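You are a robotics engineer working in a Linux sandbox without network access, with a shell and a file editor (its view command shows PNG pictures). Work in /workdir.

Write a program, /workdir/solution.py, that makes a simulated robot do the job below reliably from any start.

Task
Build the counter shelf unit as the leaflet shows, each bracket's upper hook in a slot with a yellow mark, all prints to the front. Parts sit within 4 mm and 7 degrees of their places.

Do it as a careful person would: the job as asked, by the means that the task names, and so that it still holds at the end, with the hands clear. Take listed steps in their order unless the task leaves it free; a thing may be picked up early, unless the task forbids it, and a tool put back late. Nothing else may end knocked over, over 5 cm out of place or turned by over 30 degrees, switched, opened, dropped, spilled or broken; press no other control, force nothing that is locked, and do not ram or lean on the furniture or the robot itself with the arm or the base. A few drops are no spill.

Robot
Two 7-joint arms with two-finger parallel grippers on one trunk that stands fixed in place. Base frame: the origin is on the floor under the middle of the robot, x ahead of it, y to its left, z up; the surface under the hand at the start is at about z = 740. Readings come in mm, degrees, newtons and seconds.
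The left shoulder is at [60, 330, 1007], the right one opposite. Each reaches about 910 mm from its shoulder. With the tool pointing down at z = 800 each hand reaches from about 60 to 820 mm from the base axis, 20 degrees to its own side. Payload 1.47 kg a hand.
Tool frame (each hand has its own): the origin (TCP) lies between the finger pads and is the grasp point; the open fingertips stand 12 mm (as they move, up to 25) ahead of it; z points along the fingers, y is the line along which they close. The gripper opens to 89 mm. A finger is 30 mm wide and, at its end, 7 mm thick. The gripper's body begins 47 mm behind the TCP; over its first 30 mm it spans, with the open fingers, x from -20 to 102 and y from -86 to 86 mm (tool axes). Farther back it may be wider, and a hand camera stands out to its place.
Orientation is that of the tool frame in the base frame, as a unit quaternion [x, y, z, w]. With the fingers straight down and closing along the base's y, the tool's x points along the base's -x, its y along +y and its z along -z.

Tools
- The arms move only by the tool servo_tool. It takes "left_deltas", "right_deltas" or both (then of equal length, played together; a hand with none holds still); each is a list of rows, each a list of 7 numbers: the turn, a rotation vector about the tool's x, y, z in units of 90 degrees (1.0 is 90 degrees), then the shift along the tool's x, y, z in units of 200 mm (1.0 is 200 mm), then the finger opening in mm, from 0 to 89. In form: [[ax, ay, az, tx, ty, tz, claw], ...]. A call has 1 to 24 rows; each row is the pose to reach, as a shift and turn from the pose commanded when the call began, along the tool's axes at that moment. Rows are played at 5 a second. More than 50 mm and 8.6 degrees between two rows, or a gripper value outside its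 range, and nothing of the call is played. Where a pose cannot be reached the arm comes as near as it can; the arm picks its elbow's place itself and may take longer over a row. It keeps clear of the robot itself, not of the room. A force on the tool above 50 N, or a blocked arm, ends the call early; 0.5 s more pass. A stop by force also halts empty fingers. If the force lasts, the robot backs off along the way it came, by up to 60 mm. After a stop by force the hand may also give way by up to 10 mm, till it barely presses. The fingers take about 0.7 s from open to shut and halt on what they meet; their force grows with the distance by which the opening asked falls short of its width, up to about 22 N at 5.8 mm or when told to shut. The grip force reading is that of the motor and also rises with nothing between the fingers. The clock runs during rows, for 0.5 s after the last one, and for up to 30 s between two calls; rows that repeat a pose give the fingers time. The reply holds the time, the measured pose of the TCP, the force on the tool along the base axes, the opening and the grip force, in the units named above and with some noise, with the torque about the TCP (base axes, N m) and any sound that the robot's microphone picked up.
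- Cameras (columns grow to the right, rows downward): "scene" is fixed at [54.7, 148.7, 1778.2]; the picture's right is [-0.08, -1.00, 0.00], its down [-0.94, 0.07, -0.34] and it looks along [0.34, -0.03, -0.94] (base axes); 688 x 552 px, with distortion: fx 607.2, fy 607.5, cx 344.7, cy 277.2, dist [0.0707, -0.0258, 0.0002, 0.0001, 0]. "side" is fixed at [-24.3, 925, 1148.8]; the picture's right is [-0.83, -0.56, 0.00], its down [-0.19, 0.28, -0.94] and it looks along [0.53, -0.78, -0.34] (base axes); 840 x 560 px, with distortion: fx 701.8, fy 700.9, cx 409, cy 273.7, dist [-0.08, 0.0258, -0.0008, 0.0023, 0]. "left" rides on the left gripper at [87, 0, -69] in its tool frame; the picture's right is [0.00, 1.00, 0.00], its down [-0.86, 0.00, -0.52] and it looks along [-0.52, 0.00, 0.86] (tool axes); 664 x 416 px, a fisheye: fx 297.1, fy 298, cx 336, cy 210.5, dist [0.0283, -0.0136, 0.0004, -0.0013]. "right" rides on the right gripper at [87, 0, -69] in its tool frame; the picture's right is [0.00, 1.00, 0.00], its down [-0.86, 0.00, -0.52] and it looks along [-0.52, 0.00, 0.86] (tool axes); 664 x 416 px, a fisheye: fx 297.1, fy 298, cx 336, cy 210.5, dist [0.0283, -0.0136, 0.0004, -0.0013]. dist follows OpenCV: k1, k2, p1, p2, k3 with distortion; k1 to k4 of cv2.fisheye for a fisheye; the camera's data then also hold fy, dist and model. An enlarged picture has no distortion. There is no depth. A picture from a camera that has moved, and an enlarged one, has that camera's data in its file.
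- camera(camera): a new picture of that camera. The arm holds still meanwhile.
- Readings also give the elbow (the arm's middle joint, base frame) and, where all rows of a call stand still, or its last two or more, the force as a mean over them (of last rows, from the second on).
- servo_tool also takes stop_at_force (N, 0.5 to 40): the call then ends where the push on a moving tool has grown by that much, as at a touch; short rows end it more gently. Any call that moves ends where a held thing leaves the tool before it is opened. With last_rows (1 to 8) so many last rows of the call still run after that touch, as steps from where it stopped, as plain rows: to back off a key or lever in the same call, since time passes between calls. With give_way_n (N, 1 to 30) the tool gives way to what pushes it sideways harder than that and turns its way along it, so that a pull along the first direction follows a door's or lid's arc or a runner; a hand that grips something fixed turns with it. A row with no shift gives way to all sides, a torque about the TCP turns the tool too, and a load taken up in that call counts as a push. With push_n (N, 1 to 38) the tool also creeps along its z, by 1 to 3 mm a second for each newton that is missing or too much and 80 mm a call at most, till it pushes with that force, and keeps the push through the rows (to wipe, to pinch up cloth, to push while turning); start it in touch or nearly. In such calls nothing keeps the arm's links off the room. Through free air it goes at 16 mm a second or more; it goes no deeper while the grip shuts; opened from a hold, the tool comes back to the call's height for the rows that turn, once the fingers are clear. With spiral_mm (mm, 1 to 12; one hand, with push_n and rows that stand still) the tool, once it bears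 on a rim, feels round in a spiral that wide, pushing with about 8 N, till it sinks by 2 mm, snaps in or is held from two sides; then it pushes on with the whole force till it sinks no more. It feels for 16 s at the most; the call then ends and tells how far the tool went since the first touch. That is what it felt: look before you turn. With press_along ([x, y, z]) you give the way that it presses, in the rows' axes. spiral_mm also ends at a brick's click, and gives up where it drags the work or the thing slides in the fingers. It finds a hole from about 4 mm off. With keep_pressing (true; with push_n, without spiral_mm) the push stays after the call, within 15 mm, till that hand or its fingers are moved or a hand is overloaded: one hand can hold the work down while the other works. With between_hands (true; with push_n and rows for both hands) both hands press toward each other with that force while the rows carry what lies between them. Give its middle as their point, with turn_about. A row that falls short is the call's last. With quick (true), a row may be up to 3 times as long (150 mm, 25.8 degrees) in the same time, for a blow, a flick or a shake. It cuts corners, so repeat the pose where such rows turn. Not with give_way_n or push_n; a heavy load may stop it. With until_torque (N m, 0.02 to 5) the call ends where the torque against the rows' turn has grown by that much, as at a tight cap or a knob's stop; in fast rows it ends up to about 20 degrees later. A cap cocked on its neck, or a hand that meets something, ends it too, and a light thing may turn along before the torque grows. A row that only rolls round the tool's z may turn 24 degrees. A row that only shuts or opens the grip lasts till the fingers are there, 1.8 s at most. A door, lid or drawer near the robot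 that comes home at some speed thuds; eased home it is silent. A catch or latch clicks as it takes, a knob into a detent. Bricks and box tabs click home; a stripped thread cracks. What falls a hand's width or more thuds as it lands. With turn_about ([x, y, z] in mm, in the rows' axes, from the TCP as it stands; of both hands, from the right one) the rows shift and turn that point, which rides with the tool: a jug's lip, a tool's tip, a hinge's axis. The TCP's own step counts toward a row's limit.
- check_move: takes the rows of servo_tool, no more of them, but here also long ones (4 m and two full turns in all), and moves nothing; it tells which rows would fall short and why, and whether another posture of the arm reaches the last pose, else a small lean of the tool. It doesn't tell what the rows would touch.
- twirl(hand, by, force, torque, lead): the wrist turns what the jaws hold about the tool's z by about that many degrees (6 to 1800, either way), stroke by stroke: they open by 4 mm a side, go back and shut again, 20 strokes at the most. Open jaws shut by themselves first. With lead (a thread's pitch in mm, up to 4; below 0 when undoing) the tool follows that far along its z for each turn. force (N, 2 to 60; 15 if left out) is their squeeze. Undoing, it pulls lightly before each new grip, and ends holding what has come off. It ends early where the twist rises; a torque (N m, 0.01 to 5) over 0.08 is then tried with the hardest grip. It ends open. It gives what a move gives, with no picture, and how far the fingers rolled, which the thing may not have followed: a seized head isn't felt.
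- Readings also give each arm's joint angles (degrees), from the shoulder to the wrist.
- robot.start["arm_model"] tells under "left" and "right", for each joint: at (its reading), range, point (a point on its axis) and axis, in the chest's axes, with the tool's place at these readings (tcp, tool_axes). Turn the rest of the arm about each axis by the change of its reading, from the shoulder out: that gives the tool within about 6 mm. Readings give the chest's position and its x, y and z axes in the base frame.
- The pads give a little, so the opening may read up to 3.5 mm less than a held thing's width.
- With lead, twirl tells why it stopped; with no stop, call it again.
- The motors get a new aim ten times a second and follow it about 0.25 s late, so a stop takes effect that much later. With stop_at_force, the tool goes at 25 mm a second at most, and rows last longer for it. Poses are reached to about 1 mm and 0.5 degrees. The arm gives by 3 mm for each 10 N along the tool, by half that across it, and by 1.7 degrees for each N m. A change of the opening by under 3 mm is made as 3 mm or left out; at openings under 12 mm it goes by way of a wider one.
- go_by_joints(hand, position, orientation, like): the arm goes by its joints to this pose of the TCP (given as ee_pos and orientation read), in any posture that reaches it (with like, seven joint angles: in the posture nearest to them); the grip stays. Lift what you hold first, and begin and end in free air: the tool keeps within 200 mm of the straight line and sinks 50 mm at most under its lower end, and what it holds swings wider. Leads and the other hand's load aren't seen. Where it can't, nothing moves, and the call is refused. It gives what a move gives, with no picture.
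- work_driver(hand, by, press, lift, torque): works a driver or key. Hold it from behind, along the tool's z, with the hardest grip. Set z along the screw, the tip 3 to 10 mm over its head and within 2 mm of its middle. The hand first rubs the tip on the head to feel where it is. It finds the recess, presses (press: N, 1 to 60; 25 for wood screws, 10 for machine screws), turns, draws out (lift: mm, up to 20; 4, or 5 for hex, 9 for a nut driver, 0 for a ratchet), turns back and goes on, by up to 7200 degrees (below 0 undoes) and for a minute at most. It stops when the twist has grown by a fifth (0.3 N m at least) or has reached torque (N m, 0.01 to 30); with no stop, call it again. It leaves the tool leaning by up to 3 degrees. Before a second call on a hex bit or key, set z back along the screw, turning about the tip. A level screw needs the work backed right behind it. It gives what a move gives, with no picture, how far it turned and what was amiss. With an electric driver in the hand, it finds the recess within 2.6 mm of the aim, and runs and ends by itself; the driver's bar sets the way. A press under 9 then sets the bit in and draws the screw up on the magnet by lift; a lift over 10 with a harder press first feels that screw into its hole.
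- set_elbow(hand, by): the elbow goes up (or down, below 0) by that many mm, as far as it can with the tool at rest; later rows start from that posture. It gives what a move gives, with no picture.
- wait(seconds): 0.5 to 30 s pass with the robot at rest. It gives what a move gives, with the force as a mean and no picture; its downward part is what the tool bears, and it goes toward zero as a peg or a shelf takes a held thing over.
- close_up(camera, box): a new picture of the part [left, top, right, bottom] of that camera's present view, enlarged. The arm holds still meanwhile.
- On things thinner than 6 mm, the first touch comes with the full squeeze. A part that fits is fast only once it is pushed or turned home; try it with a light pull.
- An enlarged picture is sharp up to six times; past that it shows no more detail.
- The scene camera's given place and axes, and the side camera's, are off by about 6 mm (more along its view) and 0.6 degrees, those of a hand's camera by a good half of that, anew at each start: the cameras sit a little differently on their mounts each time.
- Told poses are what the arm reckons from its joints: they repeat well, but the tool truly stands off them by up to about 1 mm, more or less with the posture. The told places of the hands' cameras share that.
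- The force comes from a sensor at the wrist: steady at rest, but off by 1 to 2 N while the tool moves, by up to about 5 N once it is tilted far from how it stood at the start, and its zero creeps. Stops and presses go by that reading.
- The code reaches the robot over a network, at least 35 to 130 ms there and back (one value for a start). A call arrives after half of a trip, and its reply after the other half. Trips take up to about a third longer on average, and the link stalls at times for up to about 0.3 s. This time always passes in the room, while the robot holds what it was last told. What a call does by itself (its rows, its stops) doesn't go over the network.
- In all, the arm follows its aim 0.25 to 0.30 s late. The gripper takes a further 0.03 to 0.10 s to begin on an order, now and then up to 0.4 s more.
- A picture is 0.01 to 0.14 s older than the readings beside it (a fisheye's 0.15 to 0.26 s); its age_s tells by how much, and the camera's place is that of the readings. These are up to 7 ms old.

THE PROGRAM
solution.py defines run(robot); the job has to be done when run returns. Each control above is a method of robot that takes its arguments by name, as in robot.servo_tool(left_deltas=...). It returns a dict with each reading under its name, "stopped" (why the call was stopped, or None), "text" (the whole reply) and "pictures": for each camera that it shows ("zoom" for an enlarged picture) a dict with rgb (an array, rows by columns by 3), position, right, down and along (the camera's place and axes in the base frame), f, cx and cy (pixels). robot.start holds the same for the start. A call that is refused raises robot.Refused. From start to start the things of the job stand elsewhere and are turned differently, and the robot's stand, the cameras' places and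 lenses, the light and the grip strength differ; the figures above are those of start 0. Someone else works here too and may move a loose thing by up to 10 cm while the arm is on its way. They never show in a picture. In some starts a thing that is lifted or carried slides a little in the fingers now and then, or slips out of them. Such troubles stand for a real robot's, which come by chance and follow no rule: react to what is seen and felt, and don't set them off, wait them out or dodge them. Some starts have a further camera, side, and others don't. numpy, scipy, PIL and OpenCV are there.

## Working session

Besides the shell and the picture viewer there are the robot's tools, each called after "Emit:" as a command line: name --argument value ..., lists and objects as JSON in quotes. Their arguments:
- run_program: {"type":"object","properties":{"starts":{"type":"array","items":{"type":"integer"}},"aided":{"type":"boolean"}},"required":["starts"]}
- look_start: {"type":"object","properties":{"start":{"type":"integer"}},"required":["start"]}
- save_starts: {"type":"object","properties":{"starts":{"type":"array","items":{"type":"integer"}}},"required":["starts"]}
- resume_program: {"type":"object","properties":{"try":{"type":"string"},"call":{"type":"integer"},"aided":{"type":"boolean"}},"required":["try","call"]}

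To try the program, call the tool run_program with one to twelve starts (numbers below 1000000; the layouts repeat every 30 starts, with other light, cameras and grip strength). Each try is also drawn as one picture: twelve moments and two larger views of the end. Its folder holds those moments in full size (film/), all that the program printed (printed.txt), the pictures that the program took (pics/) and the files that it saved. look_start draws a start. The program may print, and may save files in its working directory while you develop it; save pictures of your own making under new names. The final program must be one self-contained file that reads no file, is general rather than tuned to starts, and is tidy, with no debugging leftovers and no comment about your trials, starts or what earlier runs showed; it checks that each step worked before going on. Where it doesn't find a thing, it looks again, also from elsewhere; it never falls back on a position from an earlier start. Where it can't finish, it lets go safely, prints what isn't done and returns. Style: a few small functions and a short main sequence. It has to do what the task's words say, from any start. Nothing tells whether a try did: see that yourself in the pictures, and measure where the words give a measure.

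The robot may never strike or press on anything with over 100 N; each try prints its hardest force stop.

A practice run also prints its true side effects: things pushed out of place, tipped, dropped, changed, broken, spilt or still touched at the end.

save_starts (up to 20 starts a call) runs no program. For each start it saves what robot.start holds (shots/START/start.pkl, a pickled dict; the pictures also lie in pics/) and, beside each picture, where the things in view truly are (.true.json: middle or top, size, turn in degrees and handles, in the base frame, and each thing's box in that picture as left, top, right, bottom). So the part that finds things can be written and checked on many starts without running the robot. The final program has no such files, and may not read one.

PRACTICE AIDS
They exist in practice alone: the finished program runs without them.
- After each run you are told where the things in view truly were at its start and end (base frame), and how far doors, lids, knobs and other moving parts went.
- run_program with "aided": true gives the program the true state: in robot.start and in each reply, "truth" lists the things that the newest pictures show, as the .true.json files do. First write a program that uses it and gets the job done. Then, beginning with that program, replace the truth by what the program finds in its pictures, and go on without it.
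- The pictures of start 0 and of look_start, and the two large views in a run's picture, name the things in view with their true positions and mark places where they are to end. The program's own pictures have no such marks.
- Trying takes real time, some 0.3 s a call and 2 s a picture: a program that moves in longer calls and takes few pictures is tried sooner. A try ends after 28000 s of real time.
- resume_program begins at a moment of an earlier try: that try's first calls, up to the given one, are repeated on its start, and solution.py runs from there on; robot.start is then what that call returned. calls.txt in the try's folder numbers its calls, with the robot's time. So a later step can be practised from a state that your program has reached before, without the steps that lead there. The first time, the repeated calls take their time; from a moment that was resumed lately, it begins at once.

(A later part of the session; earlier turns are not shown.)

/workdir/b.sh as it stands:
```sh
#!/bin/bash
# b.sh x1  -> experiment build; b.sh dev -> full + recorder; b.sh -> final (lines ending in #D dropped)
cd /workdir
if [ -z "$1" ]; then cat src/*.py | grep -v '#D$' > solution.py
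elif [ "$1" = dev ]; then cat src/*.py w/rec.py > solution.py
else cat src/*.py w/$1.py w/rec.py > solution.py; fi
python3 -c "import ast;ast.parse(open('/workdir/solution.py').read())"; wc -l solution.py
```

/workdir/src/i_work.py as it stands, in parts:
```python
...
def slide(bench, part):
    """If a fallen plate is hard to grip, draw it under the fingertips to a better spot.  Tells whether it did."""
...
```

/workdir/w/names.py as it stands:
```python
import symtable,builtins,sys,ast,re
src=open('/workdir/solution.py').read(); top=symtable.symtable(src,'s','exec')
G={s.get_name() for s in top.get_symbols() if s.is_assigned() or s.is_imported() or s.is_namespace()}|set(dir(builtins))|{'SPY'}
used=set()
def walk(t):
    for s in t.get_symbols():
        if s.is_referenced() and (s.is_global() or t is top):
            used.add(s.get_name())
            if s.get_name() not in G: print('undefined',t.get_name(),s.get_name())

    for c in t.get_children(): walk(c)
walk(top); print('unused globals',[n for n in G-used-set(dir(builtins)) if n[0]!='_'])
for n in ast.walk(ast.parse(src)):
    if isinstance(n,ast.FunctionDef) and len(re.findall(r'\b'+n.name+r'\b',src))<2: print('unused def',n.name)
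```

```bash
cd /workdir && cut -c1-170 runs/038_start182/log.txt | grep -v "^\[(\|felt\|stop:\|fit ref\|check" | head -50
```

```text
== lower left bracket call 674 t 0 cpu 1
 slide 4.5 ('left', array([ 282.43,   77.37,  788.73, -107.87,  117.95,   23.91]), array([-21.21,  21.21,   0.  ]), array([299.4 ,  85.  , 764.58,  89.93,  -4.02,  -4.02]
  slid [-20.73  19.93  -8.03] [ 1.  -2.3  4.1]
  inspect bracket [(0.47, 0.0), (0.35, 0.0)]
  fit  bracket 0.47 [ 0.09 -0.04  0.06 -0.19 -0.07 -0.05] v [0, 1, 2]
 plan left 35.2 [-62.22  -0.     6.7    0.   175.     0.  ] 16 0.0
  inspect bracket [(0.18, 0.0), (0.18, 0.0)]
  fit  bracket 0.19 [ 0.04 -0.02  0.02  0.18  0.04  0.13] v [3, 4]
lower left bracket: the bracket is not where it was
   gone small rack 0.2629551761178933 4.511888205935989
   gone divider 0.2667010850996798 5.939054612893776
   gone divider 0.19690323824096267 2.67605117015043
   gone divider 0.2786425304647354 1.3455668014056734
   gone divider 0.22714834862141797 1.0916109426905474
   gone bracket 0.20795658609255196 4.682998291384445
   gone bracket 0.2953656176718005 8.624341001045948
   gone bracket 0.20074006928924232 1.7647232120285725
   stray divider 0.46 0.51 [301. 163. 775.] [300. 162. 762.]
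   stray divider 0.40 0.57 [318. 287. 776.] [322. 303. 765.]
   stray divider 0.39 0.48 [321. 355. 802.] [321. 362. 794.]
   stray divider 0.38 0.49 [482. -24. 767.] [481. -26. 768.]
   stray divider 0.38 0.52 [494. -36. 777.] [492. -37. 778.]
   stray divider 0.38 0.43 [327. 352. 797.] [321. 365. 791.]
   stray divider 0.37 0.52 [499. -36. 767.] [492. -37. 778.]
   stray divider 0.37 0.48 [472.  40. 759.] [470.  33. 769.]
   stray divider 0.37 0.49 [483. -23. 761.] [481. -26. 768.]
   stray divider 0.37 0.38 [484.  54. 761.] [481.  49. 762.]
   stray divider 0.36 0.48 [479. -25. 778.] [478. -26. 770.]
   stray bracket 0.41 0.60 [311. 319. 780.] [311. 318. 761.]
   stray bracket 0.40 0.60 [313. 319. 770.] [311. 318. 761.]
   stray bracket 0.40 0.60 [309. 319. 768.] [312. 318. 761.]
   stray bracket 0.40 0.49 [303. 257. 782.] [298. 257. 762.]
   stray bracket 0.39 0.56 [287. 195. 773.] [293. 196. 762.]
   stray bracket 0.38 0.53 [287. 193. 780.] [292. 196. 762.]
   stray bracket 0.38 0.52 [294. 195. 772.] [292. 196. 764.]
   stray bracket 0.38 0.49 [298. 260. 765.] [302. 256. 764.]
   stray bracket 0.38 0.49 [301. 258. 766.] [298. 257. 761.]
   stray bracket 0.38 0.55 [297. 257. 766.] [300. 256. 762.]
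  fit seated bracket 0.17 [0.03 0.28 4.31 0.41 1.34 0.82] v [13, 10, 11, 12, 8]
 plan left 35.7 [-62.22  -0.     6.7    0.   175.     0.  ] 16 0.0
  fit  bracket 0.68 [ 4.46 -0.42  0.28  2.83 -0.14 -0.06] v [15, 16]
  fit  bracket 0.75 [-0.   -0.   -0.03  0.37 -0.05 -0.13] v [17]
  gripped 2.9 [-0.2  0.  -0.7] [ 0.02  0.    0.44 -0.   -0.12 -0.  ]
  fit  upright 0.72 [-0.3  -0.32  0.25  0.15  0.01  0.28] v [18, 19]
  fit held bracket 0.64 [ 0.21  0.    0.1   0.   -0.13 -0.  ] v [20]
   at [-11.71   0.23   7.88]
  fit held bracket 0.64 [-0.04 -0.   -0.63  0.   -0.18 -0.  ] v [21]
  fit held bracket 0.67 [-0.19  0.    0.22  0.   -0.29  0.  ] v [22]
  unwind right [100.5, 5.0, -145.5, 87.1, 3.2, 91.7, -5.2] [ 15.  -7. -52.  87.  -6.  92.   2.]
  fit seated bracket 0.77 [-0.72 -0.81 -0.37  0.05 -1.24 -0.01] v [23, 24]
```

```bash
cd /workdir && sed -i 's/^QUIET=.*/QUIET=[]/' w/x10.py && sed -i "s/'odds':{[^}]*}/'odds':{'upright':.2,'fence':.25,'panel':.25,'divider':.25,'bracket':.2,'shelf':.2,'header':.5}/" w/x10.py && python3 w/names.py; cp -r src old/src_039 && ./b.sh x10
```

```text
unused globals []
unused def __getattr__
2097 solution.py
```

Emit:
run_program --starts '[201,203,205,210,211,213,216,219,224,227,230]' --aided true

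```text
start 201: the program ran to its end; ended at 3932 s after 2592 calls; force stops 0; side effects: none; picture: runs/039_start201/film.png
truly, at the start (base frame, mm): shelf base middle [535.0, 103.0, 761.0], turned -179.0 degrees; slotted upright middle [625.0, -118.0, 856.0], turned 95.0 degrees; back panel middle [421.0, -187.0, 794.0], turned -86.0 degrees; slotted upright middle [562.0, -35.0, 856.0], turned 76.0 degrees; back panel middle [475.0, -183.0, 794.0], turned -86.0 degrees; shelf bracket middle [295.0, 171.0, 765.0], turned -91.0 degrees; shelf divider middle [309.0, 203.0, 764.0], turned -1.0 degrees; shelf bracket middle [294.0, 109.0, 765.0], turned -91.0 degrees; shelf divider middle [308.0, 141.0, 764.0], turned -1.0 degrees; metal shelf middle [313.0, 356.0, 757.0], turned -91.0 degrees; price fence middle [325.0, -195.0, 761.0], turned -86.0 degrees; shelf bracket middle [293.0, 47.0, 765.0], turned -91.0 degrees; shelf divider middle [306.0, 79.0, 764.0], turned -1.0 degrees; shelf bracket middle [291.0, -15.0, 765.0], turned -91.0 degrees; shelf divider middle [305.0, 17.0, 764.0], turned -1.0 degrees; metal shelf middle [430.0, 356.0, 757.0], turned -86.0 degrees
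truly, at the end (base frame, mm): shelf base middle [535.0, 103.0, 761.0], turned -179.0 degrees; slotted upright middle [431.0, 54.0, 864.0], turned -179.0 degrees; back panel middle [536.0, 56.0, 831.0], turned 1.0 degrees; slotted upright middle [641.0, 59.0, 864.0], turned -179.0 degrees; back panel middle [535.0, 58.0, 928.0], turned 1.0 degrees; shelf bracket middle [430.0, 104.0, 924.0], turned -179.0 degrees; shelf divider middle [500.0, 109.0, 883.0], turned 91.0 degrees; shelf bracket middle [431.0, 103.0, 836.0], turned -179.0 degrees; shelf divider middle [571.0, 111.0, 883.0], turned 91.0 degrees; metal shelf middle [536.0, 114.0, 950.0], turned -179.0 degrees; price fence middle [534.0, 160.0, 778.0], turned -179.0 degrees; shelf bracket middle [641.0, 109.0, 924.0], turned -179.0 degrees; shelf divider middle [501.0, 110.0, 971.0], turned 91.0 degrees; shelf bracket middle [641.0, 108.0, 836.0], turned -179.0 degrees; shelf divider middle [572.0, 112.0, 971.0], turned 91.0 degrees; metal shelf middle [536.0, 113.0, 862.0], turned -179.0 degrees

start 203: the program ran to its end; ended at 4838 s after 3709 calls; force stops 0; side effects: none; picture: runs/039_start203/film.png
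truly, at the start (base frame, mm): shelf base middle [610.0, 66.0, 761.0], turned -76.0 degrees; slotted upright middle [818.0, -182.0, 856.0], turned 105.0 degrees; back panel middle [480.0, -200.0, 794.0], turned -91.0 degrees; slotted upright middle [737.0, -195.0, 856.0], turned 48.0 degrees; back panel middle [535.0, -201.0, 794.0], turned -91.0 degrees; shelf bracket middle [389.0, 135.0, 765.0], turned -101.0 degrees; shelf divider middle [408.0, 163.0, 764.0], turned -11.0 degrees; shelf bracket middle [377.0, 74.0, 765.0], turned -101.0 degrees; shelf divider middle [396.0, 103.0, 764.0], turned -11.0 degrees; metal shelf middle [356.0, 335.0, 757.0], turned -82.0 degrees; price fence middle [385.0, -199.0, 761.0], turned -91.0 degrees; shelf bracket middle [365.0, 13.0, 765.0], turned -101.0 degrees; shelf divider middle [384.0, 42.0, 764.0], turned -11.0 degrees; shelf bracket middle [353.0, -47.0, 765.0], turned -101.0 degrees; shelf divider middle [372.0, -19.0, 764.0], turned -11.0 degrees; metal shelf middle [484.0, 342.0, 757.0], turned -92.0 degrees
truly, at the end (base frame, mm): shelf base middle [610.0, 66.0, 761.0], turned -76.0 degrees; slotted upright middle [682.0, -25.0, 864.0], turned -76.0 degrees; back panel middle [655.0, 78.0, 928.0], turned -76.0 degrees; slotted upright middle [630.0, 179.0, 864.0], turned -76.0 degrees; back panel middle [657.0, 76.0, 831.0], turned -76.0 degrees; shelf bracket middle [582.0, 168.0, 836.0], turned -76.0 degrees; shelf divider middle [613.0, 29.0, 971.0], turned 15.0 degrees; shelf bracket middle [634.0, -36.0, 836.0], turned -76.0 degrees; shelf divider middle [594.0, 98.0, 971.0], turned -166.0 degrees; metal shelf middle [600.0, 64.0, 862.0], turned -76.0 degrees; price fence middle [560.0, 54.0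, 877.0], turned -76.0 degrees; shelf bracket middle [633.0, -37.0, 924.0], turned -76.0 degrees; shelf divider middle [613.0, 31.0, 883.0], turned -166.0 degrees; shelf bracket middle [581.0, 166.0, 924.0], turned -76.0 degrees; shelf divider middle [378.0, -21.0, 774.0], turned -12.0 degrees; metal shelf middle [600.0, 62.0, 950.0], turned -76.0 degrees

start 205: the program ran to its end; ended at 4469 s after 2929 calls; force stops 0; side effects: none; picture: runs/039_start205/film.png
truly, at the start (base frame, mm): shelf base middle [589.0, 150.0, 761.0], turned -179.0 degrees; slotted upright middle [593.0, 13.0, 856.0], turned -143.0 degrees; back panel middle [481.0, -143.0, 794.0], turned -92.0 degrees; slotted upright middle [740.0, -150.0, 856.0], turned 110.0 degrees; back panel middle [536.0, -145.0, 794.0], turned -92.0 degrees; shelf bracket middle [344.0, 215.0, 765.0], turned -83.0 degrees; shelf divider middle [354.0, 248.0, 764.0], turned 7.0 degrees; shelf bracket middle [351.0, 153.0, 765.0], turned -83.0 degrees; shelf divider middle [361.0, 186.0, 764.0], turned 7.0 degrees; metal shelf middle [379.0, 400.0, 757.0], turned -90.0 degrees; price fence middle [385.0, -139.0, 761.0], turned -92.0 degrees; shelf bracket middle [359.0, 92.0, 765.0], turned -83.0 degrees; shelf divider middle [368.0, 124.0, 764.0], turned 7.0 degrees; shelf bracket middle [366.0, 30.0, 765.0], turned -83.0 degrees; shelf divider middle [375.0, 63.0, 764.0], turned 7.0 degrees; metal shelf middle [507.0, 404.0, 757.0], turned -95.0 degrees
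truly, at the end (base frame, mm): shelf base middle [589.0, 150.0, 761.0], turned -179.0 degrees; slotted upright middle [694.0, 104.0, 864.0], turned -179.0 degrees; back panel middle [589.0, 104.0, 928.0], turned 0.0 degrees; slotted upright middle [485.0, 101.0, 864.0], turned -179.0 degrees; back panel middle [590.0, 102.0, 831.0], turned 1.0 degrees; shelf bracket middle [485.0, 151.0, 836.0], turned -179.0 degrees; shelf divider middle [455.0, 280.0, 741.0], turned -89.0 degrees; shelf bracket middle [366.0, -611.0, 741.0], turned 104.0 degrees; shelf divider middle [361.0, 186.0, 764.0], turned 7.0 degrees; metal shelf middle [379.0, 400.0, 757.0], turned -90.0 degrees; price fence middle [588.0, 207.0, 778.0], turned -179.0 degrees; shelf bracket middle [394.0, -723.0, 741.0], turned 137.0 degrees; shelf divider middle [366.0, 124.0, 764.0], turned 7.0 degrees; shelf bracket middle [692.0, 153.0, 836.0], turned -179.0 degrees; shelf divider middle [549.0, 158.0, 883.0], turned -89.0 degrees; metal shelf middle [585.0, 161.0, 862.0], turned -179.0 degrees

start 210: the program ran to its end; ended at 4813 s after 3174 calls; force stops 1, the hardest at 50 N; side effects: none; picture: runs/039_start210/film.png
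truly, at the start (base frame, mm): shelf base middle [544.0, 154.0, 761.0], turned 8.0 degrees; slotted upright middle [651.0, -86.0, 856.0], turned 101.0 degrees; back panel middle [418.0, -147.0, 794.0], turned -90.0 degrees; slotted upright middle [655.0, -214.0, 856.0], turned -4.0 degrees; back panel middle [473.0, -147.0, 794.0], turned -90.0 degrees; shelf bracket middle [303.0, 199.0, 765.0], turned -95.0 degrees; shelf divider middle [318.0, 230.0, 764.0], turned -5.0 degrees; shelf bracket middle [298.0, 137.0, 765.0], turned -95.0 degrees; shelf divider middle [313.0, 168.0, 764.0], turned -5.0 degrees; metal shelf middle [292.0, 381.0, 757.0], turned -94.0 degrees; price fence middle [322.0, -147.0, 761.0], turned -90.0 degrees; shelf bracket middle [293.0, 76.0, 765.0], turned -95.0 degrees; shelf divider middle [308.0, 106.0, 764.0], turned -5.0 degrees; shelf bracket middle [288.0, 14.0, 765.0], turned -95.0 degrees; shelf divider middle [303.0, 44.0, 764.0], turned -5.0 degrees; metal shelf middle [460.0, 406.0, 757.0], turned -91.0 degrees
truly, at the end (base frame, mm): shelf base middle [544.0, 154.0, 761.0], turned 8.0 degrees; slotted upright middle [641.0, 216.0, 864.0], turned 8.0 degrees; back panel middle [538.0, 201.0, 831.0], turned 8.0 degrees; slotted upright middle [434.0, 186.0, 864.0], turned 8.0 degrees; back panel middle [538.0, 200.0, 928.0], turned 9.0 degrees; shelf bracket middle [441.0, 136.0, 924.0], turned 8.0 degrees; shelf divider middle [511.0, 140.0, 971.0], turned -82.0 degrees; shelf bracket middle [442.0, 137.0, 836.0], turned 8.0 degrees; shelf divider middle [511.0, 140.0, 883.0], turned 99.0 degrees; metal shelf middle [546.0, 142.0, 950.0], turned 8.0 degrees; price fence middle [553.0, 98.0, 778.0], turned 8.0 degrees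; shelf bracket middle [648.0, 166.0, 924.0], turned 8.0 degrees; shelf divider middle [580.0, 151.0, 883.0], turned -82.0 degrees; shelf bracket middle [648.0, 167.0, 836.0], turned 8.0 degrees; shelf divider middle [579.0, 149.0, 971.0], turned 98.0 degrees; metal shelf middle [546.0, 143.0, 862.0], turned 8.0 degrees

start 211: the program ran to its end; ended at 3695 s after 2435 calls; force stops 0; side effects: none; picture: runs/039_start211/film.png
truly, at the start (base frame, mm): shelf base middle [545.0, 181.0, 761.0], turned -180.0 degrees; slotted upright middle [627.0, -48.0, 856.0], turned -117.0 degrees; back panel middle [416.0, -143.0, 794.0], turned -95.0 degrees; slotted upright middle [677.0, -144.0, 856.0], turned 54.0 degrees; back panel middle [471.0, -148.0, 794.0], turned -95.0 degrees; shelf bracket middle [316.0, 197.0, 765.0], turned -91.0 degrees; shelf divider middle [329.0, 228.0, 764.0], turned -1.0 degrees; shelf bracket middle [315.0, 135.0, 765.0], turned -91.0 degrees; shelf divider middle [329.0, 166.0, 764.0], turned -1.0 degrees; metal shelf middle [306.0, 399.0, 757.0], turned -100.0 degrees; price fence middle [321.0, -136.0, 761.0], turned -95.0 degrees; shelf bracket middle [314.0, 73.0, 765.0], turned -91.0 degrees; shelf divider middle [328.0, 104.0, 764.0], turned -1.0 degrees; shelf bracket middle [313.0, 11.0, 765.0], turned -91.0 degrees; shelf divider middle [327.0, 42.0, 764.0], turned -1.0 degrees; metal shelf middle [479.0, 380.0, 757.0], turned -87.0 degrees
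truly, at the end (base frame, mm): shelf base middle [545.0, 181.0, 761.0], turned -180.0 degrees; slotted upright middle [650.0, 134.0, 864.0], turned -180.0 degrees; back panel middle [546.0, 134.0, 831.0], turned -180.0 degrees; slotted upright middle [440.0, 134.0, 864.0], turned -180.0 degrees; back panel middle [546.0, 136.0, 928.0], turned -180.0 degrees; shelf bracket middle [401.0, 251.0, 747.0], turned 168.0 degrees; shelf divider middle [329.0, 228.0, 764.0], turned -1.0 degrees; shelf bracket middle [650.0, 185.0, 924.0], turned -180.0 degrees; shelf divider middle [328.0, 166.0, 764.0], turned -1.0 degrees; metal shelf middle [546.0, 192.0, 862.0], turned -180.0 degrees; price fence middle [546.0, 239.0, 778.0], turned -180.0 degrees; shelf bracket middle [440.0, 184.0, 836.0], turned 180.0 degrees; shelf divider middle [511.0, 189.0, 883.0], turned -89.0 degrees; shelf bracket middle [652.0, 184.0, 836.0], turned 180.0 degrees; shelf divider middle [581.0, 189.0, 883.0], turned 91.0 degrees; metal shelf middle [479.0, 380.0, 757.0], turned -87.0 degrees

start 213: the program ran to its end; ended at 2917 s after 2005 calls; force stops 0; side effects: none; picture: runs/039_start213/film.png
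truly, at the start (base frame, mm): shelf base middle [581.0, 69.0, 761.0], turned -6.0 degrees; slotted upright middle [674.0, -48.0, 856.0], turned 19.0 degrees; back panel middle [468.0, -147.0, 794.0], turned -90.0 degrees; slotted upright middle [290.0, -128.0, 856.0], turned -107.0 degrees; back panel middle [523.0, -147.0, 794.0], turned -90.0 degrees; shelf bracket middle [362.0, 198.0, 765.0], turned -90.0 degrees; shelf divider middle [375.0, 229.0, 764.0], turned 0.0 degrees; shelf bracket middle [362.0, 136.0, 765.0], turned -90.0 degrees; shelf divider middle [375.0, 167.0, 764.0], turned 0.0 degrees; metal shelf middle [349.0, 385.0, 757.0], turned -93.0 degrees; price fence middle [372.0, -147.0, 761.0], turned -90.0 degrees; shelf bracket middle [362.0, 74.0, 765.0], turned -90.0 degrees; shelf divider middle [375.0, 105.0, 764.0], turned 0.0 degrees; shelf bracket middle [362.0, 12.0, 765.0], turned -90.0 degrees; shelf divider middle [375.0, 43.0, 764.0], turned 0.0 degrees; metal shelf middle [481.0, 398.0, 757.0], turned -98.0 degrees
truly, at the end (base frame, mm): shelf base middle [581.0, 69.0, 761.0], turned -6.0 degrees; slotted upright middle [690.0, 105.0, 864.0], turned -6.0 degrees; back panel middle [584.0, 114.0, 928.0], turned -6.0 degrees; slotted upright middle [481.0, 126.0, 864.0], turned -6.0 degrees; back panel middle [586.0, 116.0, 831.0], turned -6.0 degrees; shelf bracket middle [476.0, 77.0, 836.0], turned -6.0 degrees; shelf divider middle [546.0, 64.0, 971.0], turned 84.0 degrees; shelf bracket middle [686.0, 56.0, 836.0], turned -6.0 degrees; shelf divider middle [546.0, 66.0, 883.0], turned 84.0 degrees; metal shelf middle [580.0, 57.0, 950.0], turned -6.0 degrees; price fence middle [575.0, 16.0, 964.0], turned -6.0 degrees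; shelf bracket middle [476.0, 76.0, 924.0], turned -6.0 degrees; shelf divider middle [616.0, 56.0, 971.0], turned -96.0 degrees; shelf bracket middle [685.0, 55.0, 924.0], turned -6.0 degrees; shelf divider middle [614.0, 60.0, 883.0], turned 84.0 degrees; metal shelf middle [580.0, 59.0, 862.0], turned -6.0 degrees

start 216: the program ran to its end; ended at 1604 s after 780 calls; force stops 0; side effects: none; picture: runs/039_start216/film.png
truly, at the start (base frame, mm): shelf base middle [602.0, 163.0, 761.0], turned -94.0 degrees; slotted upright middle [708.0, -74.0, 856.0], turned -98.0 degrees; back panel middle [510.0, -94.0, 794.0], turned -93.0 degrees; slotted upright middle [740.0, 20.0, 856.0], turned -81.0 degrees; back panel middle [565.0, -97.0, 794.0], turned -93.0 degrees; shelf bracket middle [409.0, 267.0, 765.0], turned -87.0 degrees; shelf divider middle [421.0, 300.0, 764.0], turned 3.0 degrees; shelf bracket middle [413.0, 206.0, 765.0], turned -87.0 degrees; shelf divider middle [424.0, 238.0, 764.0], turned 3.0 degrees; metal shelf middle [419.0, 448.0, 757.0], turned -90.0 degrees; price fence middle [414.0, -89.0, 761.0], turned -93.0 degrees; shelf bracket middle [416.0, 144.0, 765.0], turned -87.0 degrees; shelf divider middle [427.0, 176.0, 764.0], turned 3.0 degrees; shelf bracket middle [419.0, 82.0, 765.0], turned -87.0 degrees; shelf divider middle [431.0, 114.0, 764.0], turned 3.0 degrees; metal shelf middle [542.0, 456.0, 757.0], turned -92.0 degrees
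truly, at the end (base frame, mm): shelf base middle [602.0, 163.0, 761.0], turned -94.0 degrees; slotted upright middle [643.0, 55.0, 864.0], turned -94.0 degrees; back panel middle [582.0, -104.0, 759.0], turned -65.0 degrees; slotted upright middle [657.0, 265.0, 864.0], turned -94.0 degrees; back panel middle [650.0, 160.0, 831.0], turned -94.0 degrees; shelf bracket middle [409.0, 267.0, 765.0], turned -87.0 degrees; shelf divider middle [421.0, 300.0, 764.0], turned 3.0 degrees; shelf bracket middle [413.0, 206.0, 765.0], turned -87.0 degrees; shelf divider middle [424.0, 238.0, 764.0], turned 3.0 degrees; metal shelf middle [419.0, 448.0, 757.0], turned -90.0 degrees; price fence middle [545.0, 167.0, 778.0], turned -94.0 degrees; shelf bracket middle [416.0, 144.0, 765.0], turned -87.0 degrees; shelf divider middle [427.0, 176.0, 764.0], turned 3.0 degrees; shelf bracket middle [419.0, 82.0, 765.0], turned -87.0 degrees; shelf divider middle [431.0, 114.0, 764.0], turned 3.0 degrees; metal shelf middle [542.0, 456.0, 757.0], turned -92.0 degrees

start 219: the program ran to its end; ended at 3631 s after 2506 calls; force stops 0; side effects: none; picture: runs/039_start219/film.png
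truly, at the start (base frame, mm): shelf base middle [493.0, 55.0, 761.0], turned -89.0 degrees; slotted upright middle [619.0, -155.0, 856.0], turned 94.0 degrees; back panel middle [418.0, -197.0, 794.0], turned -90.0 degrees; slotted upright middle [630.0, 33.0, 856.0], turned 118.0 degrees; back panel middle [473.0, -197.0, 794.0], turned -90.0 degrees; shelf bracket middle [282.0, 160.0, 765.0], turned -88.0 degrees; shelf divider middle [294.0, 192.0, 764.0], turned 2.0 degrees; shelf bracket middle [284.0, 98.0, 765.0], turned -88.0 degrees; shelf divider middle [296.0, 130.0, 764.0], turned 2.0 degrees; metal shelf middle [313.0, 347.0, 757.0], turned -90.0 degrees; price fence middle [322.0, -197.0, 761.0], turned -90.0 degrees; shelf bracket middle [286.0, 36.0, 765.0], turned -88.0 degrees; shelf divider middle [298.0, 68.0, 764.0], turned 2.0 degrees; shelf bracket middle [288.0, -26.0, 765.0], turned -88.0 degrees; shelf divider middle [300.0, 6.0, 764.0], turned 2.0 degrees; metal shelf middle [450.0, 337.0, 757.0], turned 90.0 degrees
truly, at the end (base frame, mm): shelf base middle [494.0, 55.0, 761.0], turned -89.0 degrees; slotted upright middle [542.0, -49.0, 864.0], turned -89.0 degrees; back panel middle [541.0, 55.0, 831.0], turned 90.0 degrees; slotted upright middle [539.0, 161.0, 864.0], turned -89.0 degrees; back panel middle [539.0, 55.0, 928.0], turned -89.0 degrees; shelf bracket middle [492.0, -49.0, 836.0], turned -89.0 degrees; shelf divider middle [486.0, 89.0, 883.0], turned -179.0 degrees; shelf bracket middle [490.0, 160.0, 836.0], turned -89.0 degrees; shelf divider middle [487.0, 20.0, 883.0], turned 1.0 degrees; metal shelf middle [482.0, 55.0, 950.0], turned -90.0 degrees; price fence middle [437.0, 55.0, 778.0], turned -89.0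 degrees; shelf bracket middle [491.0, -50.0, 924.0], turned -89.0 degrees; shelf divider middle [485.0, 90.0, 971.0], turned -180.0 degrees; shelf bracket middle [489.0, 159.0, 924.0], turned -89.0 degrees; shelf divider middle [486.0, 19.0, 971.0], turned -180.0 degrees; metal shelf middle [483.0, 55.0, 862.0], turned -89.0 degrees

start 224: the program ran to its end; ended at 4459 s after 3011 calls; force stops 0; side effects: os now tipped; os mrp tipped; os now was pushed out of place; os mrp was pushed out of place; os mrp was dropped, not set down; picture: runs/039_start224/film.png
truly, at the start (base frame, mm): shelf base middle [537.0, 68.0, 761.0], turned -92.0 degrees; slotted upright middle [670.0, -155.0, 856.0], turned 73.0 degrees; back panel middle [463.0, -193.0, 794.0], turned -86.0 degrees; slotted upright middle [692.0, 89.0, 856.0], turned -11.0 degrees; back panel middle [518.0, -189.0, 794.0], turned -86.0 degrees; shelf bracket middle [376.0, 167.0, 765.0], turned -91.0 degrees; shelf divider middle [389.0, 198.0, 764.0], turned -1.0 degrees; shelf bracket middle [375.0, 105.0, 765.0], turned -91.0 degrees; shelf divider middle [388.0, 136.0, 764.0], turned -1.0 degrees; metal shelf middle [356.0, 351.0, 757.0], turned -91.0 degrees; price fence middle [368.0, -199.0, 761.0], turned -86.0 degrees; shelf bracket middle [374.0, 43.0, 765.0], turned -91.0 degrees; shelf divider middle [388.0, 74.0, 764.0], turned -1.0 degrees; shelf bracket middle [373.0, -19.0, 765.0], turned -91.0 degrees; shelf divider middle [387.0, 12.0, 764.0], turned -1.0 degrees; metal shelf middle [467.0, 348.0, 757.0], turned -90.0 degrees
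truly, at the end (base frame, mm): shelf base middle [537.0, 68.0, 761.0], turned -92.0 degrees; slotted upright middle [580.0, -39.0, 864.0], turned -92.0 degrees; back panel middle [584.0, 66.0, 831.0], turned -92.0 degrees; slotted upright middle [588.0, 171.0, 864.0], turned -92.0 degrees; back panel middle [582.0, 67.0, 928.0], turned -92.0 degrees; shelf bracket middle [538.0, 174.0, 836.0], turned -92.0 degrees; shelf divider middle [532.0, 103.0, 883.0], turned -2.0 degrees; shelf bracket middle [531.0, -36.0, 836.0], turned -92.0 degrees; shelf divider middle [545.0, -10.0, 862.0], turned 87.0 degrees; metal shelf middle [526.0, 69.0, 950.0], turned -92.0 degrees; price fence middle [485.0, 69.0, 876.0], turned -92.0 degrees; shelf bracket middle [530.0, -37.0, 924.0], turned -92.0 degrees; shelf divider middle [528.0, 35.0, 971.0], turned 178.0 degrees; shelf bracket middle [537.0, 173.0, 924.0], turned -92.0 degrees; shelf divider middle [530.0, 103.0, 971.0], turned 178.0 degrees; metal shelf middle [527.0, 68.0, 862.0], turned -92.0 degrees

start 227: the program ran to its end; ended at 3268 s after 2292 calls; force stops 0; side effects: none; picture: runs/039_start227/film.png
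truly, at the start (base frame, mm): shelf base middle [504.0, 121.0, 761.0], turned -85.0 degrees; slotted upright middle [652.0, 33.0, 856.0], turned 180.0 degrees; back panel middle [406.0, -142.0, 794.0], turned -90.0 degrees; slotted upright middle [597.0, -49.0, 856.0], turned 101.0 degrees; back panel middle [461.0, -142.0, 794.0], turned -90.0 degrees; shelf bracket middle [293.0, 217.0, 765.0], turned -91.0 degrees; shelf divider middle [306.0, 249.0, 764.0], turned -1.0 degrees; shelf bracket middle [292.0, 155.0, 765.0], turned -91.0 degrees; shelf divider middle [306.0, 187.0, 764.0], turned -1.0 degrees; metal shelf middle [329.0, 410.0, 757.0], turned -93.0 degrees; price fence middle [311.0, -141.0, 761.0], turned -90.0 degrees; shelf bracket middle [291.0, 93.0, 765.0], turned -91.0 degrees; shelf divider middle [305.0, 125.0, 764.0], turned -1.0 degrees; shelf bracket middle [290.0, 31.0, 765.0], turned -91.0 degrees; shelf divider middle [304.0, 63.0, 764.0], turned -1.0 degrees; metal shelf middle [505.0, 389.0, 757.0], turned -70.0 degrees
truly, at the end (base frame, mm): shelf base middle [504.0, 121.0, 761.0], turned -85.0 degrees; slotted upright middle [560.0, 21.0, 864.0], turned -85.0 degrees; back panel middle [551.0, 126.0, 831.0], turned -85.0 degrees; slotted upright middle [541.0, 230.0, 864.0], turned -85.0 degrees; back panel middle [550.0, 125.0, 928.0], turned 96.0 degrees; shelf bracket middle [491.0, 225.0, 924.0], turned -85.0 degrees; shelf divider middle [500.0, 84.0, 883.0], turned -175.0 degrees; shelf bracket middle [511.0, 17.0, 836.0], turned -85.0 degrees; shelf divider middle [494.0, 154.0, 883.0], turned 5.0 degrees; metal shelf middle [494.0, 120.0, 950.0], turned -85.0 degrees; price fence middle [447.0, 115.0, 778.0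], turned -85.0 degrees; shelf bracket middle [492.0, 225.0, 836.0], turned -85.0 degrees; shelf divider middle [499.0, 87.0, 971.0], turned -175.0 degrees; shelf bracket middle [510.0, 17.0, 924.0], turned -85.0 degrees; shelf divider middle [493.0, 156.0, 971.0], turned -175.0 degrees; metal shelf middle [494.0, 119.0, 862.0], turned -85.0 degrees

start 230: the program ran to its end; ended at 1907 s after 1207 calls; force stops 0; side effects: none; picture: runs/039_start230/film.png
truly, at the start (base frame, mm): shelf base middle [478.0, 123.0, 761.0], turned -86.0 degrees; slotted upright middle [595.0, 161.0, 856.0], turned -81.0 degrees; back panel middle [419.0, -145.0, 794.0], turned -90.0 degrees; slotted upright middle [697.0, -152.0, 856.0], turned 149.0 degrees; back panel middle [474.0, -145.0, 794.0], turned -90.0 degrees; shelf bracket middle [299.0, 209.0, 765.0], turned -86.0 degrees; shelf divider middle [309.0, 241.0, 764.0], turned 4.0 degrees; shelf bracket middle [303.0, 147.0, 765.0], turned -86.0 degrees; shelf divider middle [314.0, 179.0, 764.0], turned 4.0 degrees; metal shelf middle [309.0, 403.0, 757.0], turned -95.0 degrees; price fence middle [323.0, -145.0, 761.0], turned -90.0 degrees; shelf bracket middle [308.0, 85.0, 765.0], turned -86.0 degrees; shelf divider middle [318.0, 117.0, 764.0], turned 4.0 degrees; shelf bracket middle [312.0, 23.0, 765.0], turned -86.0 degrees; shelf divider middle [323.0, 55.0, 764.0], turned 4.0 degrees; metal shelf middle [455.0, 404.0, 757.0], turned -92.0 degrees
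truly, at the end (base frame, mm): shelf base middle [478.0, 123.0, 761.0], turned -86.0 degrees; slotted upright middle [518.0, 231.0, 864.0], turned -86.0 degrees; back panel middle [526.0, 126.0, 831.0], turned 94.0 degrees; slotted upright middle [534.0, 22.0, 864.0], turned -85.0 degrees; back panel middle [470.0, 110.0, 777.0], turned -88.0 degrees; shelf bracket middle [299.0, 209.0, 765.0], turned -86.0 degrees; shelf divider middle [309.0, 241.0, 764.0], turned 4.0 degrees; shelf bracket middle [303.0, 147.0, 765.0], turned -86.0 degrees; shelf divider middle [314.0, 179.0, 764.0], turned 4.0 degrees; metal shelf middle [309.0, 403.0, 757.0], turned -95.0 degrees; price fence middle [422.0, 118.0, 778.0], turned -86.0 degrees; shelf bracket middle [308.0, 85.0, 765.0], turned -86.0 degrees; shelf divider middle [318.0, 117.0, 764.0], turned 4.0 degrees; shelf bracket middle [312.0, 23.0, 765.0], turned -86.0 degrees; shelf divider middle [323.0, 55.0, 764.0], turned 4.0 degrees; metal shelf middle [455.0, 404.0, 757.0], turned -92.0 degrees
```

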